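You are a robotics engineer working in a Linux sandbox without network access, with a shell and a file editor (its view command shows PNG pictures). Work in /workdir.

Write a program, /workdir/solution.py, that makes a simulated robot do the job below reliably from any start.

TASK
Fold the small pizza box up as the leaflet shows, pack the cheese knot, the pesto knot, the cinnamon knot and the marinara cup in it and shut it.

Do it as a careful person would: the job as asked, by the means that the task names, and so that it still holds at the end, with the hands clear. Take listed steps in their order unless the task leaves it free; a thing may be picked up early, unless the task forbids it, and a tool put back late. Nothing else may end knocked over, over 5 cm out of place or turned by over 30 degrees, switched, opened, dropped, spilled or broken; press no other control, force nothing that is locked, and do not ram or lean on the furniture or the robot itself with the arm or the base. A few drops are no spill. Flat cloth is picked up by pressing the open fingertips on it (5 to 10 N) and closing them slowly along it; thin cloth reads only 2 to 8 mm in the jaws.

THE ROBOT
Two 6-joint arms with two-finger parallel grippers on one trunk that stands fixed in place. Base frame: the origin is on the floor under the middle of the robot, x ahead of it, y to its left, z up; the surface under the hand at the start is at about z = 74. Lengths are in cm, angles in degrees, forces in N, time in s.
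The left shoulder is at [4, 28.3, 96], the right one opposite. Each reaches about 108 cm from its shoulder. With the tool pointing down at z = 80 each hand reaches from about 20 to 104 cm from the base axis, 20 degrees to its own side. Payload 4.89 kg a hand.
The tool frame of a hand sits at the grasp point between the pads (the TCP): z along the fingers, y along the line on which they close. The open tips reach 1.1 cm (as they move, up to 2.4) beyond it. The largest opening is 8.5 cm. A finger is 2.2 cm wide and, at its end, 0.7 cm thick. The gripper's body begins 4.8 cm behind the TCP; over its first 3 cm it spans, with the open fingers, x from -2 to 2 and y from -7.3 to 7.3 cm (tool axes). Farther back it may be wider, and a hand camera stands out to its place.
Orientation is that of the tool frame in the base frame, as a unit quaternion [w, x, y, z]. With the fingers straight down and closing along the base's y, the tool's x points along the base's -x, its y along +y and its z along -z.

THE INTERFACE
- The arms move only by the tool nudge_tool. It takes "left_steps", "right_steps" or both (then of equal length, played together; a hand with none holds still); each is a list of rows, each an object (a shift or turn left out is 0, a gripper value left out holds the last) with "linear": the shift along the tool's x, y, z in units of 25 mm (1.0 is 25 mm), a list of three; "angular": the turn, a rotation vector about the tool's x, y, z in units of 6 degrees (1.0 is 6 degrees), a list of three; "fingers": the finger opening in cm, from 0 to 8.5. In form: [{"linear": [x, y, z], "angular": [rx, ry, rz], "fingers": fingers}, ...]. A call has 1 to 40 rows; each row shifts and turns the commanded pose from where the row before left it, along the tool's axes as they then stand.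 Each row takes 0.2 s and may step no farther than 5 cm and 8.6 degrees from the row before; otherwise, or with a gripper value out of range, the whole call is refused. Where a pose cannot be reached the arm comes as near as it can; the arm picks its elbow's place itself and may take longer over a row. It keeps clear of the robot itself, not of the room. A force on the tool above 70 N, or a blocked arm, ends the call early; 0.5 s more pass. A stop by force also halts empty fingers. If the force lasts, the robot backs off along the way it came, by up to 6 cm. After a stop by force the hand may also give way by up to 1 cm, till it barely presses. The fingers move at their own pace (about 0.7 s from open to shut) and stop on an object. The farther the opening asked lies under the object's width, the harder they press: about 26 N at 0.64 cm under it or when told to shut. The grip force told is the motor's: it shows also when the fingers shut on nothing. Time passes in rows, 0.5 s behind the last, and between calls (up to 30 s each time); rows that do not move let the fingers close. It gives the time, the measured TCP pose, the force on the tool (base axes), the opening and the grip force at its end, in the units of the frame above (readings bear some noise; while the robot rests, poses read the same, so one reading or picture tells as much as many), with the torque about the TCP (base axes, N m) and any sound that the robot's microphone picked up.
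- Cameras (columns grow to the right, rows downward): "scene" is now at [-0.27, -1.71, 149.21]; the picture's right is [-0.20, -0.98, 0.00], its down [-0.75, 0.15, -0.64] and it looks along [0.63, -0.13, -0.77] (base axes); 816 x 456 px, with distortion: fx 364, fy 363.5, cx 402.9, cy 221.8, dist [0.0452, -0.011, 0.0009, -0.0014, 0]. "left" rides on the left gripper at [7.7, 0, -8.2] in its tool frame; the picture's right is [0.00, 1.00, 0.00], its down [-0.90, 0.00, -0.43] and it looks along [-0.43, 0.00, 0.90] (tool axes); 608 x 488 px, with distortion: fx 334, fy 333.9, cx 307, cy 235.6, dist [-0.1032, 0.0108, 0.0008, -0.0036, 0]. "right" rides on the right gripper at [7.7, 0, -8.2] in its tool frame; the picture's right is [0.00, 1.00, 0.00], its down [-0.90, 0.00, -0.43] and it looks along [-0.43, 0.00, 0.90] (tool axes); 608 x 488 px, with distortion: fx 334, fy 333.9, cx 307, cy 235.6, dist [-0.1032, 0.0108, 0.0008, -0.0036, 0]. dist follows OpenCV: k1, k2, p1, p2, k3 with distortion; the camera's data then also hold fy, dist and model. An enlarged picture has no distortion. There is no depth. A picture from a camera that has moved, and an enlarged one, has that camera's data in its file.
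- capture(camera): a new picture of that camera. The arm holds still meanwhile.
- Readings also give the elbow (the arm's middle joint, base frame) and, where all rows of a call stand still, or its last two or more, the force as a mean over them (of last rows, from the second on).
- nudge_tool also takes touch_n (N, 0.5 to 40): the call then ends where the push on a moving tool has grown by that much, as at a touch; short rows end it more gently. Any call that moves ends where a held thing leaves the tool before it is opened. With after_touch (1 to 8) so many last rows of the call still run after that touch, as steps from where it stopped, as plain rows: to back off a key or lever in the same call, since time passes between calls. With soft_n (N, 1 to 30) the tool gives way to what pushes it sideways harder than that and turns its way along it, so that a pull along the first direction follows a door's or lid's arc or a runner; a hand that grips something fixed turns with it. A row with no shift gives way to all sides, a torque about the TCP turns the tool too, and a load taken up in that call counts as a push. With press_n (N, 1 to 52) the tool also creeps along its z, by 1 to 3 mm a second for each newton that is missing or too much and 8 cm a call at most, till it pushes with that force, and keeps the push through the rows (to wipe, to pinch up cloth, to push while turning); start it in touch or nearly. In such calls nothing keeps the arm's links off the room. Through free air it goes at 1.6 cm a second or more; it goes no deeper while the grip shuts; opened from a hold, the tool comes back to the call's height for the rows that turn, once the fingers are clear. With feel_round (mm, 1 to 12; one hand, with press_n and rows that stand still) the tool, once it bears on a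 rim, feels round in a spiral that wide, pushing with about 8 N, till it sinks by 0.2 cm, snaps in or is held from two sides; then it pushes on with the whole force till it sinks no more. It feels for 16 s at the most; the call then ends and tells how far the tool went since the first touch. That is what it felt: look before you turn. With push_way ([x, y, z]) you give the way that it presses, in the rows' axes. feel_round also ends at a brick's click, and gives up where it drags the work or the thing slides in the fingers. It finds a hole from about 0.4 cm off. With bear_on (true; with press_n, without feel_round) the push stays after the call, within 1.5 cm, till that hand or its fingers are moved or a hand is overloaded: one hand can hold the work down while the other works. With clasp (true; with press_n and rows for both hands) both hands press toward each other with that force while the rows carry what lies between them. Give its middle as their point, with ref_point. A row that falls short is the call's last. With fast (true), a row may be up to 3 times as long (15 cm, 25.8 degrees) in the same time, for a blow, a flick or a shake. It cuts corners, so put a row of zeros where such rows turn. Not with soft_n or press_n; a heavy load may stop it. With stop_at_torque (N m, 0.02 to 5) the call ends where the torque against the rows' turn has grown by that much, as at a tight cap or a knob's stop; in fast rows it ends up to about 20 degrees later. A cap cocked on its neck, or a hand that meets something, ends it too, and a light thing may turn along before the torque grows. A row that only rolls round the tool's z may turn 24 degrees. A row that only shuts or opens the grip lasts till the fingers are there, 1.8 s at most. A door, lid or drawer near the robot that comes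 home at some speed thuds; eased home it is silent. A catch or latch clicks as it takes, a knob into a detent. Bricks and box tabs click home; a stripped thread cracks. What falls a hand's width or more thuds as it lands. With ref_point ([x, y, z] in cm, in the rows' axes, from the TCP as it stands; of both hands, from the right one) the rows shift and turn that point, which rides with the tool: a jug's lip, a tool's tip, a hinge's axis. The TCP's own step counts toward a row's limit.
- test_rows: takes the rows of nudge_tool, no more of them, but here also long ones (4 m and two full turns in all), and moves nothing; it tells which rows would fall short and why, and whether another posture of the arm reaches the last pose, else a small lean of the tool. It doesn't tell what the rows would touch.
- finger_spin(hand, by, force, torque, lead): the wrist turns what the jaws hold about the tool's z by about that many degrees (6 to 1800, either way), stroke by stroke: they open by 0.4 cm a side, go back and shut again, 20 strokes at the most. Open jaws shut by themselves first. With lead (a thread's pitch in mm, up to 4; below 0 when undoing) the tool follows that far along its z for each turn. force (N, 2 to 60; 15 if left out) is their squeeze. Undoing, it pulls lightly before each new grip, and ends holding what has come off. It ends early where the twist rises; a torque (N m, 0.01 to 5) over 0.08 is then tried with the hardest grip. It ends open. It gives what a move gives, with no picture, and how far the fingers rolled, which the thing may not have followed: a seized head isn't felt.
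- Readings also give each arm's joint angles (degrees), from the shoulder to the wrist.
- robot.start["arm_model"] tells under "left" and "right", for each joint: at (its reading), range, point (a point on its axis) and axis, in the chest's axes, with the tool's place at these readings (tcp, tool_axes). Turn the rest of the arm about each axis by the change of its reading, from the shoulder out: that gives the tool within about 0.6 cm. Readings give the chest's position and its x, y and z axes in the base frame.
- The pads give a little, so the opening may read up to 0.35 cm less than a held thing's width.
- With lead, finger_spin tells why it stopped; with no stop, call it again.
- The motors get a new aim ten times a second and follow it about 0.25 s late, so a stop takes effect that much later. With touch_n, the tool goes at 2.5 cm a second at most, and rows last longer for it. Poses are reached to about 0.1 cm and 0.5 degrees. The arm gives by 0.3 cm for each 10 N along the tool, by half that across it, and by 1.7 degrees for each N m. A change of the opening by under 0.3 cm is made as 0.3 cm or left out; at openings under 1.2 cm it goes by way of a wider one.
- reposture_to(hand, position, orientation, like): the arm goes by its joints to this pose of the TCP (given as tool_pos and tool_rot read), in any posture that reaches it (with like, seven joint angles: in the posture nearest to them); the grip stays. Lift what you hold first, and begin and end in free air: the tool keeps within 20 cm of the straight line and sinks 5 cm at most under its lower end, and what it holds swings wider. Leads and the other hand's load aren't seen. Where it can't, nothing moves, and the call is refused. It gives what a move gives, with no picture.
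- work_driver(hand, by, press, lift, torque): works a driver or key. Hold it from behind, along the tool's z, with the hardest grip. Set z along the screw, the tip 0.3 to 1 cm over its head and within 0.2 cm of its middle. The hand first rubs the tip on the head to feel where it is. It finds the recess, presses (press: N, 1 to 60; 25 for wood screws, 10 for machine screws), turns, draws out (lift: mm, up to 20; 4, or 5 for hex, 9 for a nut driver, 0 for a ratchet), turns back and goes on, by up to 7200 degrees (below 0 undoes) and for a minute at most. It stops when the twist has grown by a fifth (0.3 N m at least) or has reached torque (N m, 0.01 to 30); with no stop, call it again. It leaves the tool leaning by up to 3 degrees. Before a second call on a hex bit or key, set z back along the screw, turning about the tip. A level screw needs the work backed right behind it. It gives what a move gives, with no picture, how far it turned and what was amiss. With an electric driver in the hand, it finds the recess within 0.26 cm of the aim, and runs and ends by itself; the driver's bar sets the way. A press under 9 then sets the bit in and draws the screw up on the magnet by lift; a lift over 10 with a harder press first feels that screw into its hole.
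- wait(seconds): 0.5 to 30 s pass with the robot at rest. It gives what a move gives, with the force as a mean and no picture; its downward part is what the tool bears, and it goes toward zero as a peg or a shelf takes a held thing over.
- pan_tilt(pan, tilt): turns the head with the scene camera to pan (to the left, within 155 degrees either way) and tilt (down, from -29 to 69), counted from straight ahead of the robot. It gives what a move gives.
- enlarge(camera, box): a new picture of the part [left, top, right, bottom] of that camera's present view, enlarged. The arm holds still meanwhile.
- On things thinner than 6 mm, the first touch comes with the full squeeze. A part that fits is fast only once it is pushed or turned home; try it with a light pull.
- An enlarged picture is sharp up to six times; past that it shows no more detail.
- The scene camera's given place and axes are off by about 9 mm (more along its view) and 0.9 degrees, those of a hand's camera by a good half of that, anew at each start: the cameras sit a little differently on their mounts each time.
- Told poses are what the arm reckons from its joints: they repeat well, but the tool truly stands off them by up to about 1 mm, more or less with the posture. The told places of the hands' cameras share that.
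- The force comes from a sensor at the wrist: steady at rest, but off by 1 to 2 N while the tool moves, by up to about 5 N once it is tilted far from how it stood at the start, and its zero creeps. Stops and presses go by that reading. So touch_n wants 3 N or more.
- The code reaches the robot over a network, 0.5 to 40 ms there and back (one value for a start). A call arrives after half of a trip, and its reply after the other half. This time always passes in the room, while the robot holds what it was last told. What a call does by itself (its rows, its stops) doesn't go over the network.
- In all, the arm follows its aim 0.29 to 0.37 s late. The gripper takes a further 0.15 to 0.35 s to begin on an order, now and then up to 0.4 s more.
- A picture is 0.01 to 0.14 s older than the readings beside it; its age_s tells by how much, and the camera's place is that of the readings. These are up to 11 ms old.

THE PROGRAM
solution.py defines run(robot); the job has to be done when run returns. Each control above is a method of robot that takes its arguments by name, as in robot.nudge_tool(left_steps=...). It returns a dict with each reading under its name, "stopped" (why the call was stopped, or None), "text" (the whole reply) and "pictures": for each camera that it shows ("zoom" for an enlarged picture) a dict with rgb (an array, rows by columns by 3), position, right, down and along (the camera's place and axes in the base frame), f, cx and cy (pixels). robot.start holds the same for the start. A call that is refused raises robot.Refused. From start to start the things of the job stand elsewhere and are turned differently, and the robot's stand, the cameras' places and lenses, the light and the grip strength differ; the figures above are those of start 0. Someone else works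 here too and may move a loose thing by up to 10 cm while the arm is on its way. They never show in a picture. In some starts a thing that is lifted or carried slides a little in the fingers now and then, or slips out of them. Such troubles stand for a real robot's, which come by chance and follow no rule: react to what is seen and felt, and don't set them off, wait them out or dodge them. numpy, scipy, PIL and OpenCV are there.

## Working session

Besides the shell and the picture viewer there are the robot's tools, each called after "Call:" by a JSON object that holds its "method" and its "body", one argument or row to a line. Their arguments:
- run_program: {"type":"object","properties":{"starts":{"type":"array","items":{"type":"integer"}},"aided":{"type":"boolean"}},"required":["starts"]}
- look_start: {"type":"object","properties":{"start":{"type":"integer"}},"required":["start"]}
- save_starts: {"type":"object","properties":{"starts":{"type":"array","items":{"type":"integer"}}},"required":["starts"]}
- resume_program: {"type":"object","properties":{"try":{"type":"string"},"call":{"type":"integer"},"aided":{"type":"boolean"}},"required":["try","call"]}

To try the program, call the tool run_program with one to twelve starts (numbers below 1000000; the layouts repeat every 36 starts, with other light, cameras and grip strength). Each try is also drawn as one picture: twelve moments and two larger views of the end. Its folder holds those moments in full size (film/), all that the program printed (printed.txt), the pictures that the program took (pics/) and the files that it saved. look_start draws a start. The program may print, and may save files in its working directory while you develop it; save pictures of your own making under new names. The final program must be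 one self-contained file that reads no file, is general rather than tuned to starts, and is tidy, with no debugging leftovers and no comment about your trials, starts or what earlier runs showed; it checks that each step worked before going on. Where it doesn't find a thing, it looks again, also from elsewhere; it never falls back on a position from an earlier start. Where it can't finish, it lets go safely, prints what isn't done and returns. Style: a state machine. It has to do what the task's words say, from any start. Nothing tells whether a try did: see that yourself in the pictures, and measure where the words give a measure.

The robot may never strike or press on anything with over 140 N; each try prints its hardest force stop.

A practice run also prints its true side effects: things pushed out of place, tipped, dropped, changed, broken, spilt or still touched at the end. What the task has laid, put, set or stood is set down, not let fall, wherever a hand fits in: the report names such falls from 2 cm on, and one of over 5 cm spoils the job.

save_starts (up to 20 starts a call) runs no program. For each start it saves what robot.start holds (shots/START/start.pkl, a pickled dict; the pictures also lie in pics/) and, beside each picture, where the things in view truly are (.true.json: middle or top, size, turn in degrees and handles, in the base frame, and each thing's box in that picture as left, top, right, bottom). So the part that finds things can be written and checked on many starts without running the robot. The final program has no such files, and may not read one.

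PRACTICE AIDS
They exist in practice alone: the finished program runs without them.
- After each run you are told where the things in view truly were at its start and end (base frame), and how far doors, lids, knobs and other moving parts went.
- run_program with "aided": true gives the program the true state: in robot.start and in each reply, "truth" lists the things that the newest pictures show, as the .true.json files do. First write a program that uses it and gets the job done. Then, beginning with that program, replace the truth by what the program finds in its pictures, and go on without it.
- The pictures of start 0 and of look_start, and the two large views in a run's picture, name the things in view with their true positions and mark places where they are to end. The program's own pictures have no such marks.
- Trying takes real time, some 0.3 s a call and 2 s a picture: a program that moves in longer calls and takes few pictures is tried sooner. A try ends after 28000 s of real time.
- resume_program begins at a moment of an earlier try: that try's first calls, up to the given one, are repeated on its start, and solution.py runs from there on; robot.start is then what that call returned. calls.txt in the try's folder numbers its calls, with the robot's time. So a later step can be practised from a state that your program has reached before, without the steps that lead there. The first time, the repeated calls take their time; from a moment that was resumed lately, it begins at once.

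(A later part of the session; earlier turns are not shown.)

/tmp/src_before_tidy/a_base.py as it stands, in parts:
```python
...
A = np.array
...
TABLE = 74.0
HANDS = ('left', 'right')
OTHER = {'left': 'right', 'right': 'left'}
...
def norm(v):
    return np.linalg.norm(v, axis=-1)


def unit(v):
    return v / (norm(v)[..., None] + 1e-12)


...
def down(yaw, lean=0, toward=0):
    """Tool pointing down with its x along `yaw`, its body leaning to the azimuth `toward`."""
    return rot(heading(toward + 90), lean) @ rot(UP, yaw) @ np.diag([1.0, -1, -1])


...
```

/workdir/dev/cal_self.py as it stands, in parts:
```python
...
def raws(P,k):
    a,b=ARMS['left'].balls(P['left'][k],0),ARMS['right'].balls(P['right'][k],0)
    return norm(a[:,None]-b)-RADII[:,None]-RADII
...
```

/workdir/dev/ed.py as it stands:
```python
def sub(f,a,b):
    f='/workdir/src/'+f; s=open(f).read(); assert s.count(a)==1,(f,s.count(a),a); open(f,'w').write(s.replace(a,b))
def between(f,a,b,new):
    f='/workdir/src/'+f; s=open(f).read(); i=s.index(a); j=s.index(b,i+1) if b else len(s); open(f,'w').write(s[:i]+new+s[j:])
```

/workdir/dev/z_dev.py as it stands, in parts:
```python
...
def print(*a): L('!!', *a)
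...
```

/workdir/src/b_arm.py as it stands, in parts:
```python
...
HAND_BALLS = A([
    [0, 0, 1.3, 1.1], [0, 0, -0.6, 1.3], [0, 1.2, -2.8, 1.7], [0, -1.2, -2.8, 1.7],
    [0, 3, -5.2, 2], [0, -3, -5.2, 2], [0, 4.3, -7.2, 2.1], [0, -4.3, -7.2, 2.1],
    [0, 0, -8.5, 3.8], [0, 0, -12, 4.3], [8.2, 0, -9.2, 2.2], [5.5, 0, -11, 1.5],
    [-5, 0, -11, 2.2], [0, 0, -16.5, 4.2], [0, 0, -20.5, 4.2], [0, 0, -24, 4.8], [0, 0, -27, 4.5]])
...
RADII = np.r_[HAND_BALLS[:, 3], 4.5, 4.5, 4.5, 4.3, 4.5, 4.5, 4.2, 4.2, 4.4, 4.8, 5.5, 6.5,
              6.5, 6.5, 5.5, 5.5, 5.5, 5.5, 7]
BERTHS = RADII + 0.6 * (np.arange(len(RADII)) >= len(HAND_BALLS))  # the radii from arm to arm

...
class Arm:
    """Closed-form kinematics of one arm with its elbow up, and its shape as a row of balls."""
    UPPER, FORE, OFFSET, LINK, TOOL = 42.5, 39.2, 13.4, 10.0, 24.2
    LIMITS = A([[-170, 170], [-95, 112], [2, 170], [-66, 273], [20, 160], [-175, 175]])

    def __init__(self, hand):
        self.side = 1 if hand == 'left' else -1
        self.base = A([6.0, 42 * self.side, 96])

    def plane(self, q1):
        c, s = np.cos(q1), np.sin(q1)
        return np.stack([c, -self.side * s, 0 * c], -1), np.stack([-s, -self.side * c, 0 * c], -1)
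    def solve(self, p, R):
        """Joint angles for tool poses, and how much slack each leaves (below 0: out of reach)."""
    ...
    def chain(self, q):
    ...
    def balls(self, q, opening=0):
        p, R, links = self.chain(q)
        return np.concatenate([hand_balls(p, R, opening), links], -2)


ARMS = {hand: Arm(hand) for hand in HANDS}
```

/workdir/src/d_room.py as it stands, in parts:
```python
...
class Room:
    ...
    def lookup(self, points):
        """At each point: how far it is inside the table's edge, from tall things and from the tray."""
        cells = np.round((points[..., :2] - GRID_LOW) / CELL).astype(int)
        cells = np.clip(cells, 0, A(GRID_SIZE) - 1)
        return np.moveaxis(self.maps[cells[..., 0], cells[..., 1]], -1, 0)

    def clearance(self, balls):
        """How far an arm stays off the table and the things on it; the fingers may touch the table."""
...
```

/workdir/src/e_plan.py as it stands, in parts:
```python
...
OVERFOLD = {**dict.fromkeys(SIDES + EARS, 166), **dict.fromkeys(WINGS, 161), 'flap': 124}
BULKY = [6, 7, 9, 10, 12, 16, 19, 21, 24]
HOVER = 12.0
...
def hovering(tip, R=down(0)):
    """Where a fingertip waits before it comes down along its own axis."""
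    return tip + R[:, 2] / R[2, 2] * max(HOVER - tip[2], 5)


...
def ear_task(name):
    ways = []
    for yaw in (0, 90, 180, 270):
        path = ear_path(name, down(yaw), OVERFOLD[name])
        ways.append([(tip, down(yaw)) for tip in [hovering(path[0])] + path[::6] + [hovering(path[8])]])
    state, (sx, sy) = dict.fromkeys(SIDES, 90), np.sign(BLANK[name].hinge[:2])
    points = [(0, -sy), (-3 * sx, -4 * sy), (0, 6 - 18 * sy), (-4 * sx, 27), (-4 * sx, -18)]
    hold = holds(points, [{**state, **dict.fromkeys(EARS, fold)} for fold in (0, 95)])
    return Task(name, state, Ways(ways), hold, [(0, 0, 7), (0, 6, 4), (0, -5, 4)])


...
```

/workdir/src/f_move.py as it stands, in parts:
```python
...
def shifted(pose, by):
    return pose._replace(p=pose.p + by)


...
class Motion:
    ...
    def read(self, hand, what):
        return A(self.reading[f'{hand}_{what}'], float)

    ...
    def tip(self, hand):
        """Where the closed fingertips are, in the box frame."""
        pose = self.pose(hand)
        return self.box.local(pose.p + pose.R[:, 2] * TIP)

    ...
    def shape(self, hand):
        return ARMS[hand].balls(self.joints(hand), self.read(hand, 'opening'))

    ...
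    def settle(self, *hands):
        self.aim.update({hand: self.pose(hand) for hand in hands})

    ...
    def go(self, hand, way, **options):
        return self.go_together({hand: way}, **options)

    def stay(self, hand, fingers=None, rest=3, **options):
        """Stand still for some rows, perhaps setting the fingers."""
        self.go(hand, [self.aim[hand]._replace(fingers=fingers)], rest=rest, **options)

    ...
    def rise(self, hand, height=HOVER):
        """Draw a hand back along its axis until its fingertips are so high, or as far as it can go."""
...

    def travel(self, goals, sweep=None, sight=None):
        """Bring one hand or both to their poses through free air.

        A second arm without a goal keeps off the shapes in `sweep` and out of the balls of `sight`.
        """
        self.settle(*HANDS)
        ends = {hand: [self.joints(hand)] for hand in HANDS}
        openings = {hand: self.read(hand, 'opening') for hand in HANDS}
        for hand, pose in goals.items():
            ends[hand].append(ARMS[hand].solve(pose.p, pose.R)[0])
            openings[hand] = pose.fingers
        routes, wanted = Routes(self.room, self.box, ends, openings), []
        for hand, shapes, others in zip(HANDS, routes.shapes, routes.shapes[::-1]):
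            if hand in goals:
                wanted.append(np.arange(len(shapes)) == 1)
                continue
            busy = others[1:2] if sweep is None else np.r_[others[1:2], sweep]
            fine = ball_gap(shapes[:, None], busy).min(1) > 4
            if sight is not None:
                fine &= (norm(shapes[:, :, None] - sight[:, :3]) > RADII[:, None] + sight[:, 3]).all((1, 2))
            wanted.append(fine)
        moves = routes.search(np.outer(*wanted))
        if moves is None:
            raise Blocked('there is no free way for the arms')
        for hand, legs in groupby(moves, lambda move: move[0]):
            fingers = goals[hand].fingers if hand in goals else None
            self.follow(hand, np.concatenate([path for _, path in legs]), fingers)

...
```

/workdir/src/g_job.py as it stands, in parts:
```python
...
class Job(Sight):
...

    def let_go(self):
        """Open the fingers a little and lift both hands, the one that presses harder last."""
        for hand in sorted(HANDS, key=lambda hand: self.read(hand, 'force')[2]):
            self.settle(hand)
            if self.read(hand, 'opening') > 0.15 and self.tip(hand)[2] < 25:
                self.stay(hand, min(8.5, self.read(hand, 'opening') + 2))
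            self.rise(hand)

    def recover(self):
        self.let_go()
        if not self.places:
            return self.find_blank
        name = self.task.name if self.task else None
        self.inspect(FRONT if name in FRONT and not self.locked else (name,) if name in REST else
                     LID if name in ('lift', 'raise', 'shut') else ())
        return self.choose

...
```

```bash
cd /workdir && cat >> dev/cal_self.py <<'EOF'
print('----- fit')
B=[];F=[]
for name,w,P,m in S:
    if len(m)>=1 and all('other arm' in x[3] for x in m):
        k=min(int(x[2]) for x in m); g,g0=raws(P,k),raws(P,k-1)
        step=norm(ARMS[w].chain(P[w][k])[0]-ARMS[w].chain(P[w][k-1])[0]) if k>14 else 9
        f=min(1,float(m[0][4])/max(step,0.3))*0.7
        B.append(g+(g0-g)*f)
    elif not m: F.append(np.min([raws(P,k) for k in range(30,41)],0))
B,F=A(B),A(F)
def gaps(M,e): return (M-e[:,None]-e).min((1,2))-1
def cost(e): return 25*np.maximum(gaps(B,e)-0.0,0).sum()+ (1/(1+np.exp(2*(gaps(F,e)-0.4)))).sum()*0.3+0.3*np.abs(e).sum()
e0=BERTHS-RADII; print('now: blocked but planned ok', (gaps(B,e0)>0.4).sum(), (gaps(B,e0)>0).sum(),len(B),' free but refused',(gaps(F,e0)<0.4).sum(),len(F))
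e=e0.copy(); c=cost(e)
for step in (1,0.5,0.25,0.25):
    for rep in range(3):
        for i in range(36):
            for d in (step,-step):
                t=e.copy(); t[i]=max(t[i]+d,0) ; ct=cost(t)
                if ct<c: e,c=t,ct
print(dict(zip(range(36),e.round(2).tolist()))); print('fit: ', (gaps(B,e)>0.4).sum(), (gaps(B,e)>0).sum(),len(B),' free but refused',(gaps(F,e)<0.4).sum(),len(F), np.sort(gaps(B,e))[-8:])
print('----- body')
for name,w,P,m in S:
    for x in m:
        if 'body' in x[3]:
            h=x[0]; k=int(x[2]); q=P[h][k]; p,R,links=ARMS[h].chain(q); _,sl=ARMS[h].solve(p,R); b=ARMS[h].balls(q,0)
            own=(norm(b[:20,None]-b[29:])-RADII[:20,None]-RADII[29:]); i,j=np.unravel_index(own.argmin(),own.shape)
            print(h[0],k,x[4],'slack %.1f'%sl,'q',q.round(0),'p',p.round(0),'own %.1f %d %d'%(own.min(),i,j+29),'minx %.0f'%(b[:23,0]-RADII[:23]).min())
EOF
python3 dev/cal_self.py | sed -n '/----- fit/,$p' | cut -c1-330 | sort -k5,5nr -s | head -70
```

```text
r 40 0.7 slack 21.9 q [ 67.  33. 104. 137.  90. -89.] p [17. 18. 79.] own 25.6 19 31 minx 7
l 37 0.8 slack 21.4 q [ 67.  33. 106. 138.  90.  56.] p [ 17. -17.  78.] own 25.4 19 31 minx 7
l 35 0.4 slack 21.2 q [ 66.  29. 106. 135.  90. -39.] p [ 18. -17.  81.] own 25.2 19 31 minx 8
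r 14 3.9 slack 19.8 q [ 67.  30. 110. 122.  98. -21.] p [16.  6. 77.] own 23.9 19 32 minx 6
r 14 0.4 slack 19.4 q [ 60.  29. 112. 121.  95. -14.] p [19.  4. 77.] own 23.5 19 32 minx 11
r 37 0.7 slack 19.1 q [ 65.  27. 113. 140.  90.  53.] p [17. 13. 80.] own 23.5 19 32 minx 7
r 14 2.1 slack 19.0 q [ 60.  39. 101.  87. 103. -10.] p [19. -4. 77.] own 25.2 19 30 minx 14
r 14 8.7 slack 17.6 q [ 78.  31. 110. 116. 107. -32.] p [10.  4. 77.] own 24.0 19 32 minx -2
r 14 6.1 slack 17.4 q [ 70.  31. 112. 104. 108. -21.] p [14. -3. 77.] own 23.6 19 32 minx 4
l 14 10.2 slack 16.9 q [  82.   34.  113.  152.  109. -105.] p [  8. -15.  77.] own 23.8 19 32 minx -6
l 14 6.0 slack 16.1 q [ 65.  37. 122. 187.  78. -21.] p [ 15. -20.  77.] own 22.2 19 33 minx 5
r 39 0.4 slack 15.5 q [ 58.  40.  92. 113.  66. -40.] p [18. 20. 78.] own 25.5 19 30 minx 16
r 14 2.0 slack 15.0 q [ 70.  40. 109. 166. 115.  54.] p [25. 19. 77.] own 25.5 19 32 minx 4
r 12 3.4 slack 14.7 q [ 70.  22. 122. 104. 116. -24.] p [ 14. -11.  80.] own 20.4 19 32 minx 2
l 14 6.6 slack 14.5 q [ 57.  21. 127. 130.  80.  29.] p [12.  0. 77.] own 18.5 19 33 minx 6
l 13 3.2 slack 14.3 q [ 53.  26. 121. 140.  63.  70.] p [ 16. -11.  79.] own 21.1 19 32 minx 10
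r 14 3.7 slack 14.2 q [ 77.  34. 121. 168. 117.  64.] p [16. 12. 77.] own 21.7 19 33 minx -3
r 14 0.7 slack 14.1 q [ 65.  34. 121. 167. 118.  65.] p [28.  9. 77.] own 21.9 19 33 minx 6
l 14 0.8 slack 14.0 q [  74.   40.  110.  170.  113. -133.] p [ 20. -21.  77.] own 25.4 19 32 minx 1
r 14 2.4 slack 13.7 q [ 52.  24. 129. 151.  70.  85.] p [16.  6. 77.] own 17.7 19 33 minx 10
l 38 1.4 slack 13.7 q [  60.   18.  129.  147.   90. -118.] p [16. -3. 80.] own 17.7 19 33 minx 5
r 13 2.8 slack 13.0 q [ 71.  22. 127. 124. 121. -45.] p [17. -7. 79.] own 18.6 19 33 minx -0
l 36 0.7 slack 12.6 q [ 70.  53.  65. 118.  90. -18.] p [ 20. -37.  79.] own 25.6 19 30 minx 11
l 14 6.9 slack 12.5 q [ 54.  20. 132. 143.  72.  61.] p [12. -2. 77.] own 16.0 19 33 minx 5
l 13 7.9 slack 12.5 q [ 68.  14. 133. 130. 100. -29.] p [10.  6. 79.] own 15.9 19 33 minx -0
l 13 5.6 slack 12.4 q [  48.   18.  133.  138.   65. -111.] p [13. -1. 79.] own 15.8 19 33 minx 11
r 14 1.3 slack 12.2 q [ 58.  19. 131. 135. 104. 138.] p [19. -7. 77.] own 16.6 19 33 minx 7
l 14 1.4 slack 12.2 q [ 65.  22. 133. 146. 118. -69.] p [20.  6. 77.] own 15.7 19 33 minx 2
r 12 0.8 slack 12.1 q [ 56.   9. 134. 128.  99. -28.] p [17. -8. 81.] own 15.4 19 33 minx 6
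l 12 4.0 slack 12.0 q [ 76.  19. 134. 157. 115.  67.] p [13. -1. 80.] own 15.6 19 33 minx -5
r 14 4.1 slack 11.8 q [ 44.  16. 135. 121.  83.  12.] p [ 15. -11.  77.] own 15.1 19 33 minx 10
r 14 0.8 slack 11.7 q [  39.   27.  123.  119.   60. -140.] p [18.  1. 77.] own 20.1 19 32 minx 16
r 14 8.2 slack 11.4 q [ 70.  27. 136. 183.  94.  12.] p [12.  7. 77.] own 15.6 19 34 minx -1
r 14 9.0 slack 11.3 q [ 81.  35. 110. 122. 126. 126.] p [14.  6. 77.] own 24.1 19 32 minx -5
l 13 1.6 slack 11.0 q [  81.   40.  106.  160.  127. -106.] p [ 17. -21.  79.] own 26.2 19 32 minx -4
l 13 6.2 slack 10.7 q [ 71.  14. 138. 145. 107. 102.] p [12.  6. 79.] own 13.7 19 33 minx -3
r 13 3.3 slack 10.6 q [  49.   27.  114.  107.   69. -143.] p [16.  2. 79.] own 22.9 19 32 minx 14
r 13 3.4 slack 10.5 q [  40.   14.  138.  136.   67. -119.] p [15. -4. 79.] own 13.3 19 33 minx 12
r 13 4.7 slack 10.4 q [ 80.  30. 117. 112. 129. -39.] p [15. -3. 79.] own 21.9 19 32 minx -4
l 14 7.6 slack 10.2 q [  51.   15.  139.  142.   74. -128.] p [11.  4. 77.] own 12.9 19 34 minx 7
l 14 5.8 slack 9.8 q [ 60.  25. 141. 185.  83. -20.] p [15. -5. 77.] own 12.8 19 34 minx 3
l 36 1.8 slack 9.7 q [  60.   16.  129.  145.   90. -146.] p [16. -3. 80.] own 17.6 19 33 minx 5
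r 32 2.4 slack 9.6 q [  56.    8.  141.  149.   90. -138.] p [15. -5. 80.] own 11.8 19 34 minx 3
l 14 5.1 slack 9.5 q [  43.   27.  137.  157.   49. -101.] p [14. -5. 77.] own 14.1 19 34 minx 12
l 35 1.1 slack 9.5 q [ 53.   9. 142. 151.  90.  -2.] p [17.  5. 79.] own 11.6 19 34 minx 5
l 14 2.1 slack 9.3 q [ 55.  43. 142. 226. 101.  12.] p [27. -3. 77.] own 12.8 16 32 minx 4
r 13 8.1 slack 8.8 q [  51.   51.  141.  238.  115. -149.] p [34. -3. 76.] own 11.2 16 32 minx 5
l 14 2.0 slack 8.6 q [ 40.  51. 135. 230.  55. 149.] p [ 27. -11.  77.] own 14.5 16 32 minx 13
l 13 2.0 slack 8.6 q [  63.   22.  141.  180.   97. -149.] p [17. -2. 78.] own 12.7 19 34 minx 1
r 13 5.5 slack 8.6 q [  74.   24.  144.  183.  114. -116.] p [14. -2. 78.] own 10.7 19 34 minx -5
r 14 3.8 slack 8.4 q [  63.   49.  141.  225.  135. -134.] p [29. -6. 77.] own 14.0 16 32 minx -0
l 14 2.0 slack 8.4 q [  73.   52.  109.  195.  135. -134.] p [ 29. -18.  77.] own 24.9 16 30 minx 2
r 13 1.6 slack 8.1 q [ 62.  13. 146. 161. 108.  76.] p [17. -8. 78.] own 9.3 19 34 minx -1
r 12 3.2 slack 8.1 q [ 32.  -0. 146. 120.  86.   5.] p [ 16. -18.  80.] own 8.6 10 35 minx 10
r 12 0.9 slack 8.1 q [ 35.  -1. 146. 129.  84.  14.] p [ 17. -15.  80.] own 9.4 19 34 minx 10
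r 13 0.9 slack 7.6 q [  45.   51.  147.  230.  132. -126.] p [ 36. -17.  75.] own 10.4 19 35 minx 5
r 14 2.7 slack 7.6 q [ 37.   7. 147. 134.  87.   7.] p [ 16. -16.  77.] own 8.3 19 34 minx 9
r 40 0.4 slack 7.5 q [ 46.   9. 147. 157.  90. 129.] p [19. -9. 78.] own 8.2 19 34 minx 5
r 14 6.7 slack 7.0 q [  75.   37.  112.  167.   99. -154.] p [13. 21. 77.] own 24.6 19 32 minx -0
l 13 3.8 slack 6.9 q [ 76.  33. 125. 148. 139. -72.] p [22. -1. 78.] own 19.6 19 33 minx -3
r 13 4.5 slack 6.9 q [  62.   41.  149.  224.  112. -141.] p [21. -3. 76.] own 8.6 19 35 minx -2
l 13 6.1 slack 6.2 q [ 62.  20. 151. 188.  95.  14.] p [14.  3. 78.] own 6.6 19 35 minx -2
r 13 4.4 slack 5.9 q [  63.   21.  145.  184.   94. -157.] p [14.  0. 78.] own 10.1 19 34 minx -1
r 14 0.8 slack 5.9 q [ 12.  59. 150. 254.  56. 151.] p [38. -8. 77.] own 5.0 16 33 minx 14
r 14 9.9 slack 5.5 q [ 56.  42. 110. 143.  37.  78.] p [ 9. 21. 77.] own 24.3 19 32 minx 7
l 14 2.0 slack 5.5 q [ 60.  27. 152. 178. 132. -90.] p [23. 17. 77.] own 5.8 19 35 minx -2
r 14 8.8 slack 5.2 q [ 73.  27. 116. 124.  97. 159.] p [ 9.  4. 77.] own 22.4 19 32 minx 1
l 14 5.8 slack 4.8 q [ 63.  24. 126. 111. 107. 161.] p [14. 12. 77.] own 18.9 19 33 minx 5
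l 13 5.3 slack 4.2 q [  24.   60.  148.  258.   98. -163.] p [41. 15. 75.] own 4.7 16 33 minx 11
r 13 0.8 slack 4.1 q [ 38.  -2. 154. 137. 101. 132.] p [ 17. -22.  78.] own 4.6 19 34 minx 4
```

```bash
cd /workdir && python3 dev/cal_self.py | sed -n '/----- fit/,$p' > /tmp/o.txt; head -4 /tmp/o.txt | cut -c1-700; tail -n +6 /tmp/o.txt | sort -k5,5n | head -16; grep -n "def clearance" -A22 src/d_room.py
```

```text
----- fit
now: blocked but planned ok 34 48 685  free but refused 721 1237
{0: 0.0, 1: 0.0, 2: 0.0, 3: 0.0, 4: 0.0, 5: 0.0, 6: 0.25, 7: 1.0, 8: 0.0, 9: 0.0, 10: 0.5, 11: 0.0, 12: 0.0, 13: 0.0, 14: 0.0, 15: 0.0, 16: 0.75, 17: 0.0, 18: 0.0, 19: 0.0, 20: 0.0, 21: 0.0, 22: 1.1, 23: 1.6, 24: 0.0, 25: 0.0, 26: 0.0, 27: 0.0, 28: 0.0, 29: 0.0, 30: 3.1, 31: 0.25, 32: 0.0, 33: 0.0, 34: 4.6, 35: 0.0}
fit:  0 2 685  free but refused 856 1237 [-0.19 -0.18 -0.15 -0.03 -0.02 -0.    0.01  0.02]
r 14 0.5 slack 0.0 q [-115.  -31.  160.  106.   79. -156.] p [ 19. -57.  82.] own 0.8 12 35 minx -4
l 14 3.7 slack 0.1 q [ 59.  21. 159. 189. 119.  74.] p [19. 17. 77.] own 0.5 19 35 minx -4
l 14 2.6 slack 0.5 q [  -6.   64.  152.  270.   99. -174.] p [47. 37. 77.] own 1.5 16 33 minx 16
r 14 1.3 slack 0.5 q [ 43.  16. 159. 176. 120.  88.] p [ 24. -24.  77.] own 0.8 19 35 minx 1
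r 14 2.5 slack 0.6 q [-97.  -2. 159. 130. 104. -25.] p [ 12. -55.  77.] own 1.6 19 34 minx -2
r 14 4.1 slack 0.9 q [ 38.  52. 158. 251. 101.  13.] p [ 30. -13.  77.] own 1.3 16 33 minx 2
r 14 7.1 slack 2.6 q [ 10.  17. 156. 128.  56.  30.] p [ 12. -14.  77.] own 3.4 19 34 minx 10
l 36 0.8 slack 2.7 q [ 37.   5. 156. 160.  90.  98.] p [19. 15. 77.] own 3.1 19 35 minx 4
r 14 6.4 slack 3.5 q [ 50.  20. 154. 191.  78. 145.] p [14. -4. 77.] own 3.9 19 35 minx 1
r 39 1.0 slack 3.5 q [ 41.  -2. 155. 152.  90. -86.] p [ 17. -14.  80.] own 3.9 19 34 minx 3
r 14 0.4 slack 3.7 q [-23.   6. 154. 119.  99. -10.] p [ 18. -37.  77.] own 3.2 10 35 minx 16
r 13 4.1 slack 3.8 q [ 47.   7. 154. 133. 118. -39.] p [ 16. -28.  78.] own 4.4 19 34 minx 2
r 13 0.8 slack 4.1 q [ 38.  -2. 154. 137. 101. 132.] p [ 17. -22.  78.] own 4.6 19 34 minx 4
l 13 5.3 slack 4.2 q [  24.   60.  148.  258.   98. -163.] p [41. 15. 75.] own 4.7 16 33 minx 11
l 14 5.8 slack 4.8 q [ 63.  24. 126. 111. 107. 161.] p [14. 12. 77.] own 18.9 19 33 minx 5
r 14 8.8 slack 5.2 q [ 73.  27. 116. 124.  97. 159.] p [ 9.  4. 77.] own 22.4 19 32 minx 1
161:    def clearance(self, balls):
162-        """How far an arm stays off the table and the things on it; the fingers may touch the table."""
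163-        _, tall, low = self.lookup(balls)
164-        height = balls[..., 2] - TABLE
165-        gap = np.minimum(*(np.where((away > 0) & (over > 0), np.hypot(away, over), np.maximum(away, over))
166-                           for away, over in ((tall, height - self.TALL), (low, height - self.LOW))))
167-        gap[..., 4:] = np.minimum(gap[..., 4:], height[..., 4:] + 1)
168-        return (gap - RADII).min(-1)
```

```bash
cd /workdir && sed -i 's/        B.append(g+(g0-g)\*f)/        if k>20: B.append(g+(g0-g)*f)/' dev/cal_self.py && python3 dev/cal_self.py | sed -n '/----- fit/,$p' | head -4 | cut -c1-700; sed -n 112,170p src/d_room.py
```

```text
----- fit
now: blocked but planned ok 27 39 671  free but refused 721 1237
{0: 0.0, 1: 0.0, 2: 0.0, 3: 0.0, 4: 0.0, 5: 0.0, 6: 0.0, 7: 0.5, 8: 0.0, 9: 0.0, 10: 0.0, 11: 0.0, 12: 0.0, 13: 0.0, 14: 0.0, 15: 0.0, 16: 0.25, 17: 0.0, 18: 0.0, 19: 0.0, 20: 0.0, 21: 0.0, 22: 1.6, 23: 1.6, 24: 0.0, 25: 0.0, 26: 0.0, 27: 0.0, 28: 0.0, 29: 0.0, 30: 3.6, 31: 0.0, 32: 2.25, 33: 0.0, 34: 1.85, 35: 0.5}
fit:  0 1 671  free but refused 745 1237 [-0.19 -0.19 -0.15 -0.07 -0.03 -0.02 -0.    0.01]
             for middle in blobs(doughy(low), 8, 24) if seen[cell(middle)]]
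    return knots, [middle for middle in blobs(red, 12, 30)
                   if seen[cell(middle)] and red[abs(norm(GRID - middle) - 4.2) < 0.6].mean() < 0.15]


def name_things(knots, cups):
    """Tell apart three knots and a cup that stand together: the reddest, then the brightest."""
    for cup in sorted(cups, key=lambda cup: sum(norm(knot[0] - cup) for knot in knots)):
        near = [knot for knot in knots if norm(knot[0] - cup) < 22]
        if len(near) == 3:
            near.sort(key=lambda knot: knot[1][0])
            pesto, cheese = sorted(near[:2], key=lambda knot: knot[1][2])
            return dict(zip(THINGS, (cheese[0], pesto[0], near[2][0], cup)))
    return None


def tray_under(things):
    """The map cells of the square tray on which the things stand two by two."""
    places = A(list(things.values()))
    offsets = (places - places.mean(0)) @ (1, 1j)
    yaw = np.degrees(np.angle((offsets ** 4).sum())) / 4 + 45
    return (abs((GRID - places.mean(0)) @ rot(UP, yaw)[:2, :2]) < 9.7).all(-1)


class Room:
    """The table top and what stands on it, as maps of distances."""
    TALL, LOW = 28.0, 3.5

    def __init__(self):
        self.maps = np.full(GRID_SIZE + (3,), 99, np.float32)
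        self.maps[..., 1] = 31 - GRID[..., 0]

    def chart(self, views, box, tray):
        """Until this is done, tall things are taken to stand everywhere ahead of the robot."""
        blank = footprint(box, 1.5)
        bare, floor, seen = np.any([ground_in(view, blank) for view in views], 0)
        top = best_rectangle(np.where(bare & ~floor, 1, -1.0 * (floor & ~bare)).astype(np.float32))
        free = ndimage.binary_closing(bare | blank | (depth_in(tray) > -3), iterations=4)
        tall = ndimage.binary_opening(seen & ~free & (depth_in(top) > 2.5), iterations=5)
        parts, _ = ndimage.label(tall)
        tall |= depth_in(tall & (np.bincount(parts.ravel())[parts] * CELL ** 2 < 300)) > -5
        self.maps = np.dstack([depth_in(top), -depth_in(tall), -depth_in(tray) - 0.5])

    def lookup(self, points):
        """At each point: how far it is inside the table's edge, from tall things and from the tray."""
        cells = np.round((points[..., :2] - GRID_LOW) / CELL).astype(int)
        cells = np.clip(cells, 0, A(GRID_SIZE) - 1)
        return np.moveaxis(self.maps[cells[..., 0], cells[..., 1]], -1, 0)

    def clearance(self, balls):
        """How far an arm stays off the table and the things on it; the fingers may touch the table."""
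        _, tall, low = self.lookup(balls)
        height = balls[..., 2] - TABLE
        gap = np.minimum(*(np.where((away > 0) & (over > 0), np.hypot(away, over), np.maximum(away, over))
                           for away, over in ((tall, height - self.TALL), (low, height - self.LOW))))
        gap[..., 4:] = np.minimum(gap[..., 4:], height[..., 4:] + 1)
        return (gap - RADII).min(-1)
```

```bash
cd /workdir && cat >> dev/cal_self.py <<'EOF'
print('----- trunk')
Bb=[];Fb=[]
for name,w,P,m in S:
    for h in HANDS:
        x=[x for x in m if x[0]==h]
        if x and 'body' in x[0][3]:
            k=int(x[0][2]); p,R,_=ARMS[h].chain(P[h][k]); p0=ARMS[h].chain(P[h][k-1])[0]
            f=min(1,float(x[0][4])/max(norm(p-p0),.3))*0.8
            q=P[h][k]+(P[h][k-1]-P[h][k])*f
            Bb.append((ARMS[h].balls(q,0),ARMS[h].solve(*ARMS[h].chain(q)[:2])[1],q))
        elif not x and not any('other' in y[3] for y in m): Fb.append((ARMS[h].balls(P[h][-1],0),ARMS[h].solve(*ARMS[h].chain(P[h][-1])[:2])[1],P[h][-1]))
b=A([x[0] for x in Bb]); f=A([x[0] for x in Fb]); sb=A([x[1] for x in Bb]); sf=A([x[1] for x in Fb])
def tg(b,par):
    xt,yt,zt=par; d=np.stack([b[...,0]-xt,abs(b[...,1])-yt,b[...,2]-zt],-1)
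    return (np.where(d.max(-1)>0,norm(np.maximum(d,0)),d.max(-1))-RADII)[:,:29].min(1)
best=[]
for par in product(np.arange(10,21,1.),np.arange(16,60,3.),np.arange(76,130,4.)):
    gb,gf=np.minimum(tg(b,par),sb-1),tg(f,par)
    best.append(((gb>0).sum()*3+(gf<0).sum(),(gb>0).sum(),(gf<0).sum(),par))
best.sort(key=lambda x:x[0]); print(len(b),len(f)); [print(x) for x in best[:6]]
par=best[0][3]; g=tg(b,par)
for x,gg in zip(Bb,g):
    if gg>0: print('%.1f slack %.1f'%(gg,x[1]),x[2].round(0),x[0][0].round(0),x[0][10].round(0))
print('free with low slack', [(round(float(x[1]),1),int(x[2][2])) for x in Fb if x[1]<2.5 and x[2][2]>140])
EOF
python3 dev/cal_self.py | sed -n '/----- trunk/,$p' | cut -c1-400
```

```text
----- trunk
82 2510
(np.int64(22), np.int64(6), np.int64(4), (np.float64(17.0), np.float64(58.0), np.float64(80.0)))
(np.int64(23), np.int64(7), np.int64(2), (np.float64(17.0), np.float64(37.0), np.float64(80.0)))
(np.int64(23), np.int64(7), np.int64(2), (np.float64(17.0), np.float64(40.0), np.float64(80.0)))
(np.int64(23), np.int64(7), np.int64(2), (np.float64(17.0), np.float64(43.0), np.float64(80.0)))
(np.int64(23), np.int64(7), np.int64(2), (np.float64(17.0), np.float64(46.0), np.float64(80.0)))
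(np.int64(23), np.int64(7), np.int64(2), (np.float64(17.0), np.float64(49.0), np.float64(80.0)))
1.3 slack 12.7 [ 70.  53.  65. 117.  90. -18.] [ 20. -36.  78.] [ 20. -28.  89.]
0.0 slack 3.0 [ 36.   4. 155. 160.  90.  97.] [20. 15. 76.] [16.  8. 87.]
0.0 slack 7.3 [ 72.  32. 124. 146. 138. -71.] [25.  0. 78.] [23. -0. 91.]
1.0 slack 1.9 [  -8.   62.  150.  265.   98. -169.] [50. 39. 75.] [46. 38. 88.]
0.1 slack 12.8 [ 56.  19. 131. 135. 103. 137.] [20. -7. 76.] [18.  4. 83.]
1.6 slack 2.5 [ 34.  50. 156. 245. 101.  12.] [ 33. -13.  75.] [ 21. -17.  78.]
1.2 slack 0.4 [-114.  -31.  159.  106.   79. -155.] [ 19. -57.  81.] [ 10. -65.  87.]
free with low slack [(0.7, 143), (1.7, 147), (2.1, 156), (0.7, 158), (0.3, 159), (1.7, 157), (0.5, 158), (1.6, 157), (0.6, 158), (0.6, 156), (1.1, 158), (1.4, 157), (1.7, 157), (1.2, 157), (0.3, 150), (1.8, 156), (1.4, 143), (1.8, 154), (2.3, 150), (0.7, 143), (2.4, 156), (0.4, 158), (1.8, 156), (2.3, 156), (1.0, 158), (1.6, 153), (1.3, 157), (0.4, 140), (0.1, 159), (0.8, 158), (0.5, 141), (0.5, 1
```

```bash
cd /workdir && cat >> dev/cal_self.py <<'EOF'
print('----- try')
for a,bb,c,d,l in ((0.4,1.4,3.3,1.5,0.2),(0.3,1.5,3.5,1.5,0.0),(0.3,1.4,3.3,1.0,0.3),(0.5,1.5,3.5,2,0.0),(0,1.5,3.5,1.5,0.5)):
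    e=np.zeros(36); e[17:]=l; e[[6,7,10,16]]=a; e[[22,23]]=bb; e[30]=c; e[31:]=d
    print((a,bb,c,d,l), (gaps(B,e)>0.4).sum(), (gaps(B,e)>0).sum(),len(B),' free but refused',(gaps(F,e)<0.4).sum(),len(F), np.sort(gaps(B,e))[-6:])
EOF
python3 dev/cal_self.py | sed -n '/----- try/,$p' | cut -c1-400
```

```text
----- try
(0.4, 1.4, 3.3, 1.5, 0.2) 0 3 671  free but refused 819 1237 [-0.25 -0.19 -0.    0.08  0.13  0.15]
(0.3, 1.5, 3.5, 1.5, 0.0) 0 3 671  free but refused 794 1237 [-0.18 -0.18 -0.02  0.03  0.1   0.15]
(0.3, 1.4, 3.3, 1.0, 0.3) 0 6 671  free but refused 798 1237 [0.14 0.18 0.23 0.25 0.32 0.32]
(0.5, 1.5, 3.5, 2, 0.0) 0 1 671  free but refused 849 1237 [-0.45 -0.39 -0.22 -0.17 -0.05  0.1 ]
(0, 1.5, 3.5, 1.5, 0.5) 1 7 671  free but refused 764 1237 [0.1  0.11 0.12 0.28 0.33 0.45]
```

```bash
cd /workdir && cat dev/z_dev.py; ls runs/060_start218 | tr '\n' ' '; grep -n "fell short\|!!" runs/060_start218/log.txt | head -8 | cut -c1-300; cat dev/mock.py
```

```text
# ======================================================= development hook (not in the final program)
import pickle, time, base64, zlib, builtins, traceback
np.set_printoptions(precision=2, suppress=True, linewidth=200)
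_log = open('log.txt', 'w')
def L(*a): _log.write(' '.join(str(x) for x in a) + '\n'); _log.flush()
def print(*a): L('!!', *a)
def short(n): return ''.join(w[0] for w in n.split()).upper() if ' ' in n else n.upper()
class Spy:
    def __init__(s, robot):
        s.r, s.start, s.Refused, s.n, s.T, s.clock, s.lastmove = robot, robot.start, robot.Refused, 0, {}, 0, 0
        s.take(robot.start)
    def take(s, r):
        s.seen = set()
        for t in r.get('truth') or []:
            n = t['name'].replace('small pizza box ', '').replace('lid wing', 'wing').replace('lid flap', 'flap')
            s.T[n] = t; s.seen.add(n)
        if 'clock' in r: s.clock, s.lastmove = r['clock'], s.n
        return r
    def __getattr__(s, name):
        def call(**k):
            s.n += 1; r = s.take(getattr(s.r, name)(**k))
            if name != 'capture':
                extra = [l[:150] for l in r['text'].split('\n') if not l.startswith(('left_', 'right_', 'chest', 'head pan', 'clock', 'left joints', 'right joints', 'stops so far'))]
                J = s.job
                for h in HANDS:
                    if h + '_steps' in k:
                        L(f"  [{s.n}] t={s.clock} {h[0]} n{len(k[h+'_steps'])} tip {J.box.local(A(r[h+'_tool_pos'])+Rotation.from_quat(np.roll(r[h+'_tool_rot'],-1)).as_matrix()[:,2]*TIP)} F {A(r[h+'_force'])@J.box.axes} op {r[h+'_opening']} gf {r[h+'_grasp_force']}", *extra, '|', s.state())
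            return r
        return call
    def box(s):
        if 'small pizza box' not in s.T: return None
        b = s.T['small pizza box']
        return Box([*b['centre'][:2], b['yaw']], {n: s.T[n]['now'] for n in BLANK if n in s.T and 'now' in s.T[n]})
    def state(s):
        b = s.box()
        if b is None: return ''
        return f"{b.pose} " + ' '.join(f"{short(n)}={b.folds[n]:.0f}" for n in BLANK if n in s.seen and abs(b.folds[n]) > 1.5)
DATA = []
def compare(self, tag, names=()):
    t = self.robot.box()
    if t is None: L(f' ~ {tag}', self.box.pose, ' '.join(f"{short(n)} {self.box.folds[n]:.0f}" for n in names)); return
    L(f' ~ [{self.robot.n}] {tag} err', np.r_[t.local(self.box.origin)[:2], wrap(self.box.pose[2] - t.pose[2])], ' '.join(f"{short(n)} {self.box.folds[n]:.0f}/{t.folds[n]:.0f}" for n in names))
def cheat(self, names):
    t = self.robot.box()
    if OVERRIDE and t is not None:
        self.box = self.box.folded({n: t.folds[n] for n in BLANK if n not in self.locked})
        if OVERRIDE > 1 or norm((self.box.pose - t.pose)[:2]) > 0.7: self.box = self.box.at(t.pose)
_picture, _locate, _inspect, _choose, _judge = Sight.picture, Sight.locate, Sight.inspect, Job.choose, Job.judge
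def picture(self, hand):
    v = _picture(self, hand); t = self.robot.box()
    DATA.append(dict(n=self.robot.n, hand=hand, other=self.shape(OTHER[hand]), tag=getattr(self, 'tag', None), task=self.task and self.task.name, prior=(self.box.pose, self.box.folds), locked=self.locked,
                     truth=t and (t.pose, t.folds), seen=set(self.robot.seen), things={n: self.robot.T[n]['centre'] for n in THINGS if n in self.robot.T}, camera=dict(vars(self.cameras[hand]))))
    return v
def looked(original, tag):
    def wrapper(self, *a, **k):
        names = (a[0] if a else ()) if tag == 'inspect' else ()
        self.tag = (tag, names, self.robot.n); out = []
        try:
            out = original(self, *a, **k)
        except Trouble as e:
            L(' ~ FAILED', tag, e)
            if not OVERRIDE or 'free way' in str(e) or 'short' in str(e): raise
            self.box = self.box.at(self.robot.box().pose)
        finally:
            self.tag = None
        compare(self, tag, names); cheat(self, names)
        return out
    return wrapper
def choose(self):
    if self.views: self.views = []; compare(self, 'survey'); L(' things', {short(n): p - self.robot.T[n]['centre'][:2] if n in self.robot.T else p for n, p in self.places.items()})
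    state = dict(maps=np.round(self.room.maps * 4).clip(-127, 127).astype(np.int8), box=(self.box.pose, self.box.folds), cameras={h: vars(c) for h, c in self.cameras.items()}, places=self.places, done=self.done, locked=self.locked, reading={k: v for k, v in self.reading.items() if k.startswith(('left_', 'right_'))})
    pickle.dump(state, open(f'state{self.robot.lastmove}.pkl', 'wb')); pickle.dump(DATA, open('looks.pkl', 'wb'))
    t0 = time.time(); nxt = _choose(self)
    if nxt: L(f'== [{self.robot.lastmove}] t={self.robot.clock} {nxt.__name__} {self.task.name if nxt.__name__ not in ("slide_box", "give_up") else ""} box {self.box.pose}')
    if nxt and sum(map(len, self.failures.values())) > 7: return None
    if nxt and STOP and (STOP in self.done or sum(map(len, self.failures.values())) > 2): return None
    return nxt
def judge(self, worked):
    L(' ~ judge', self.task.name, 'ok' if worked else 'NOT OK'); return _judge(self, worked)
Sight.picture, Sight.locate, Sight.inspect, Job.choose, Job.judge = picture, looked(_locate, 'locate'), looked(_inspect, 'inspect'), choose, judge
def run(robot):
    spy = Spy(robot); job = spy.job = Job(spy); t0 = time.process_time()
    if RESUME:
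        s = pickle.loads(zlib.decompress(base64.b64decode(RESUME)))
        job.room.maps = s['maps'].astype(np.float32) / 4; job.box = Box(*s['box']); job.places.update(s['places']); job.done, job.locked = s['done'], s['locked']
        for h in HANDS: vars(job.cameras[h]).update(s['cameras'][h])
        job.find_blank = job.choose
    try:
        job.run()
    except Exception:
        L(traceback.format_exc()); raise
    finally:
        pickle.dump(DATA, open('looks.pkl', 'wb')); L(f'== END t={spy.clock} calls {spy.n} cpu {time.process_time() - t0:.0f}', spy.state())
calls.txt film film.png log.txt looks.pkl pics printed.txt solution.py state108.pkl state125.pkl state142.pkl state156.pkl state170.pkl state180.pkl state19.pkl state198.pkl state222.pkl state232.pkl state30.pkl state55.pkl state81.pkl state91.pkl 153:!! fold ear: an arm fell short of its pose
168:!! fold ear: an arm fell short of its pose
248:!! roll front: an arm fell short of its pose
251:!! recover: an arm fell short of its pose
254:!! recover: an arm fell short of its pose
257:!! recover: an arm fell short of its pose
260:!! recover: an arm fell short of its pose
263:!! recover: an arm fell short of its pose
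exec(open('/workdir/dev/ld.py').read())
class Refused(Exception): pass
class Robot:
    Refused=Refused
    def __init__(s,st):
        s.p={h:A(st[h+'_tool_pos'],float) for h in HANDS}; s.R={h:down(180) for h in HANDS}; s.op={h:8.5 for h in HANDS}; s.t=0; s.n=0; s.F={h:np.zeros(3) for h in HANDS}; s.gf=0; s.mingap=9; s.start=s.reply()
    def reply(s,stop=None):
        r={'stopped':stop,'text':''}
        for h in HANDS: r.update({h+'_tool_pos':s.p[h],h+'_tool_rot':np.roll(Rotation.from_matrix(s.R[h]).as_quat(),1),h+'_opening':s.op[h],h+'_force':s.F[h],h+'_grasp_force':3})
        return r
    def nudge_tool(s,**k):
        s.n+=1; n=0
        for h in HANDS:
            rows=k.get(h+'_steps',[]); assert len(rows)<=40; n=max(n,len(rows)); p0=s.p[h]
            for r in rows:
                d=A(r['linear'])*2.5; w=A(r['angular'])*6; assert norm(d)<=5 and norm(w)<=8.6,(d,w)
                s.p[h]=s.p[h]+s.R[h]@d; s.R[h]=s.R[h]@Rotation.from_rotvec(w,degrees=True).as_matrix(); s.op[h]=r.get('fingers',s.op[h]); assert 0<=s.op[h]<=8.5
                q,sl=ARMS[h].solve(s.p[h],s.R[h]); o=OTHER[h]
                g=ball_gap(ARMS[h].balls(q,s.op[h]),ARMS[o].balls(ARMS[o].solve(s.p[o],s.R[o])[0],s.op[o]))
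                if sl<0 or g<0: print('   BAD',s.job.task and s.job.task.name,h,'slack %.1f gap %.1f'%(sl,g),s.job.tip(h),[f.name for f in __import__('traceback').extract_stack()][-7:-1])
            if rows and k.get('touch_n')==4: s.p[h]=s.p[h]+1.2*UP; s.t+=2; return s.reply('changed by')
            if rows and s.job.task and s.job.task.name in BLANK:
                nm=s.job.task.name; s.F[h]=s.job.box.axes@heading(BLANK[nm].out if nm in BLANK else -90)*(13 if nm=='front wall' else 26)*(s.job.tip(h)[2]<6 and norm(s.p[h]-p0)>.2 and not k.get("touch_n"))
            if rows and s.op[h]==0 and s.job.task and s.job.task.name=='inner wall' and s.job.tip(h)[2]==3: s.op[h]=1
        s.t+=.5+.2*n*(2.5 if 'touch_n' in k else 1)
        return s.reply()
def inspect(self,names=(),focus=(0,7)):
    v=self.view_of(self.box.world([*focus,0]),38,self.box.pose[2]+A((0,180,30,210,-30,150,60,240,-60,120)))
    if not v: print('   no view')
    return v
def spot(self,view): return True
Sight.picture=lambda s,h:1; Sight.locate=lambda s,*h:None; Sight.inspect=inspect; Job.spot=spot
_c=Job.choose
def choose(self):
    t0=time.time(); n=_c(self)
    if n: self.log.append(f"{'SLIDE' if n.__name__=='slide_box' else ''.join(w[0] for w in self.task.name.split())}@{self.robot.t:.0f}")
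    return n
Job.choose=choose
def judge(self,w): self.done.add(self.task.name); self.locked=(); self.box=self.box.folded(WALLED) if self.task.name=='inner wall' else self.box; return self.choose
Job.judge=judge
_t=Motion.travel
def travel(self,goals,**k):
    try: return _t(self,goals,**k)
    except Trouble:
        pickle.dump((goals,k,self.reading,self.box.pose,self.box.folds,self.room.maps),open('/tmp/fail.pkl','wb')); print('   no way',self.task and self.task.name,list(k)); raise
Motion.travel=travel
def rooms(pat):
    for d in sorted(glob.glob('/workdir/runs/%s*'%pat)):
        if os.path.exists(d+'/room.pkl'): yield d,pickle.load(open(d+'/room.pkl','rb'))[:3]
        elif glob.glob(d+'/state*.pkl'):
            s=pickle.load(open(min(glob.glob(d+'/state*.pkl'),key=lambda p:int(p.split('state')[1][:-4])),'rb')); yield d,(s['maps'].astype(np.float32)/4,s['box'][0],s['places'])
def one(item):
    path,(maps,pose,things)=item; st=start(0)
    for h in HANDS: st[h+'_tool_pos'][2]=115
    R=Robot(st); J=R.job=Job(R); J.room.maps=maps; J.box=Box(pose); J.places.update(things); J.find_blank=J.choose; J.log=[]; t0=time.time()
    J.run(); print(path[14:],*J.log,'calls',R.n,'cpu %.0f'%(time.time()-t0),flush=True)
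import multiprocessing as mp
with mp.Pool(int(os.environ.get('J',os.cpu_count()))) as P: P.map(one,[r for p in sys.argv[1:] for r in rooms(p)],1)
```

```bash
cd /workdir && cat > /tmp/e.py <<'EOF'
exec(open('/workdir/dev/ed.py').read())
sub('b_arm.py',"BERTHS = RADII + 0.6 * (np.arange(len(RADII)) >= len(HAND_BALLS))  # the radii from arm to arm",
"BERTHS = np.r_[HAND_BALLS[:, 3], 5, 5, 5, 4.8, 5, 6, 5.7, 4.7, 4.9, 5.3, 6, 7,\n               7, 10, 7, 7, 7, 7, 8.5]  # the radii that count from arm to arm")
sub('b_arm.py',"[-66, 273]","[-66, 240]")
sub('e_plan.py',"BULKY = [6, 7, 9, 10, 12, 16, 19, 21, 24]","BULKY = [6, 7, 9, 10, 12, 16, 19, 22, 24, 30]")
sub('e_plan.py',"""        ways.append([(tip, down(yaw)) for tip in [hovering(path[0])] + path[::6] + [hovering(path[8])]])
""","""        tips = [hovering(path[0]), *path[:2], *path[3::3], hovering(path[8])]
        ways.append([(tip, down(yaw)) for tip in tips])
""")
between('d_room.py','    def clearance(self, balls):','        gap[..., 4:] = np.minimum','''    def clearance(self, balls):
        """How far an arm stays off the table, the things on it and the robot's stand.

        The fingers may touch the table.
        """
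        _, tall, low = self.lookup(balls)
        height = balls[..., 2] - TABLE
        blocks = (tall, height - self.TALL), (low, height - self.LOW), (balls[..., 0] - 17, height - 6)
        gap = np.min([np.where((away > 0) & (over > 0), np.hypot(away, over), np.maximum(away, over))
                      for away, over in blocks], 0)
''')
between('g_job.py','    def let_go(self):','    def recover(self):','''    def let_go(self):
        """Open the fingers a little and lift both hands, the one that presses harder last."""
        self.settle(*HANDS)
        hands = sorted(HANDS, key=lambda hand: self.read(hand, 'force')[2])
        for hand in hands:
            if self.read(hand, 'opening') > 0.15 and self.tip(hand)[2] < 25:
                self.stay(hand, min(8.5, self.read(hand, 'opening') + 2))
        for hand in hands * 2:
            try:
                self.rise(hand)
            except Trouble:
                with suppress(Trouble):
                    self.make_room(hand)

''')
sub('f_move.py',"    def travel(self, goals, sweep=None, sight=None):",'''    def make_room(self, hand):
        """Shift a hand a little away from the other arm, if that is near."""
        apart = self.shape(hand)[:, None] - self.shape(OTHER[hand])
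        gaps = norm(apart) - BERTHS[:, None] - BERTHS
        if gaps.min() < 3:
            away = unit(apart[np.unravel_index(gaps.argmin(), gaps.shape)])
            self.go(hand, [shifted(self.aim[hand], 2 * np.maximum(away, (-1, -1, 0)))], step=1, touch_n=8)
            self.settle(hand)

    def travel(self, goals, sweep=None, sight=None):''')
EOF
cat dev/ed.py; python3 /tmp/e.py && sed -n 158,175p src/d_room.py && echo "BERTHS = RADII + 0.6 * (np.arange(len(RADII)) >= len(HAND_BALLS))
BULKY = [6, 7, 9, 10, 12, 16, 19, 21, 24]" > /tmp/oldb.py && python3 dev/mk.py o=0 resume=runs/060_start218/state232.pkl stop='inner wall' extra=/tmp/oldb.py; sed -n 240,256p runs/060_start218/log.txt | cut -c1-330
```

```text
def sub(f,a,b):
    f='/workdir/src/'+f; s=open(f).read(); assert s.count(a)==1,(f,s.count(a),a); open(f,'w').write(s.replace(a,b))
def between(f,a,b,new):
    f='/workdir/src/'+f; s=open(f).read(); i=s.index(a); j=s.index(b,i+1) if b else len(s); open(f,'w').write(s[:i]+new+s[j:])
        cells = np.clip(cells, 0, A(GRID_SIZE) - 1)
        return np.moveaxis(self.maps[cells[..., 0], cells[..., 1]], -1, 0)

    def clearance(self, balls):
        """How far an arm stays off the table, the things on it and the robot's stand.

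        The fingers may touch the table.
        """
        _, tall, low = self.lookup(balls)
        height = balls[..., 2] - TABLE
        blocks = (tall, height - self.TALL), (low, height - self.LOW), (balls[..., 0] - 17, height - 6)
        gap = np.min([np.where((away > 0) & (over > 0), np.hypot(away, over), np.maximum(away, over))
                      for away, over in blocks], 0)
        gap[..., 4:] = np.minimum(gap[..., 4:], height[..., 4:] + 1)
        return (gap - RADII).min(-1)
ok 265699
== [232] t=588.2 roll_front inner wall box [ 33.46 -30.33 220.36]
  [234] t=591.0 r n9 tip [ -0.13 -20.04  12.06] F [-0.45  0.25 -0.9 ] op 4.52 gf 0.0 | [  33.6  -30.3 -140. ] FW=46 WT=50 IW=16 RS=90 RFE=89 RBE=93 LS=90 LFE=90 LBE=93
  [235] t=596.3 l n23 tip [-8.57 13.03 12.02] F [-0.98  0.7   1.9 ] op 0.0 gf 18.6 | [  33.6  -30.3 -140. ] FW=46 WT=50 IW=16 RFE=89 RBE=93 LS=90 LFE=90 LBE=93
 ~ [237] locate err [0.22 0.11 0.21] 
  [238] t=602.9 l n5 tip [-0.09 18.01  2.21] F [-1.98  0.76  0.8 ] op 0.0 gf 18.7 | [  33.6  -30.3 -140. ] FW=46 WT=50 IW=16 RBE=93 LFE=90 LBE=93
  [239] t=604.8 l n8 tip [-0.1  18.02  1.03] F [-1.32  0.46  2.7 ] op 0.0 gf 13.7 stopped in row 7 (left hand): the force on the tool changed by as much as was asked; the commanded pose now lies on the row's line, as far along as th | [  33.6  -30.3 -140. ] FW=46 WT=50 IW=16 RBE=93 LFE=90 LBE=93
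  [240] t=606.9 l n7 tip [-0.09 18.01  0.99] F [ 3.11  1.82 18.8 ] op 0.0 gf 13.4 | [  33.6  -30.3 -140. ] FW=46 WT=50 IW=16 RFE=89 RBE=93 LBE=93
  [241] t=609.4 r n4 tip [ -0.02 -20.2    8.13] F [ 0.61 -0.52 -0.1 ] op 4.52 gf 0.0 right hand out of reach, approached as far as the arm can: row 3 (row 3: the arm would meet the other arm; short by 2.5 cm and 0.0 degrees) | [  33.6  -30.3 -140. ] FW=46 WT=50 IW=16 RFE=89 RBE=93 LBE=93
!! roll front: an arm fell short of its pose
  [242] t=611.5 r n4 tip [ -0.02 -20.11   8.15] F [ 0.34 -0.68  0.1 ] op 6.52 gf 0.1 | [  33.6  -30.3 -140. ] FW=46 WT=50 IW=16 RFE=89 RBE=93 LBE=93
  [243] t=612.4 r n4 tip [ -0.02 -20.11   8.15] F [ 0.39 -0.46 -0.1 ] op 6.52 gf 0.0 right hand out of reach, approached as far as the arm can: row 1 (row 1: the arm would meet the other arm; short by 0.5 cm and 0.0 degrees) | [  33.6  -30.3 -140. ] FW=46 WT=50 IW=16 RFE=89 RBE=93 LBE=93
!! recover: an arm fell short of its pose
  [244] t=614.3 r n4 tip [ -0.01 -20.14   8.16] F [ 0.41 -0.6   0.  ] op 8.51 gf 0.0 | [  33.6  -30.3 -140. ] FW=46 WT=50 IW=16 RFE=89 RBE=93 LBE=93
  [245] t=615.2 r n4 tip [  0.   -20.13   8.16] F [ 0.33 -0.54  0.  ] op 8.51 gf 0.1 right hand out of reach, approached as far as the arm can: row 1 (row 1: the arm would meet the other arm; short by 0.5 cm and 0.0 degrees) | [  33.6  -30.3 -140. ] FW=46 WT=50 IW=16 RFE=89 RBE=93 LBE=93
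!! recover: an arm fell short of its pose
  [246] t=616.7 r n4 tip [ -0.01 -20.14   8.16] F [ 0.26 -0.62 -0.1 ] op 8.51 gf 0.2 | [  33.6  -30.3 -140. ] FW=46 WT=50 IW=16 RFE=89 RBE=93 LBE=93
  [247] t=617.6 r n4 tip [ -0.01 -20.14   8.16] F [-0.02 -0.64  0.1 ] op 8.51 gf 0.1 right hand out of reach, approached as far as the arm can: row 1 (row 1: the arm would meet the other arm; short by 0.5 cm and 0.0 degrees) | [  33.6  -30.3 -140. ] FW=46 WT=50 IW=16 RFE=89 RBE=93 LBE=93
```

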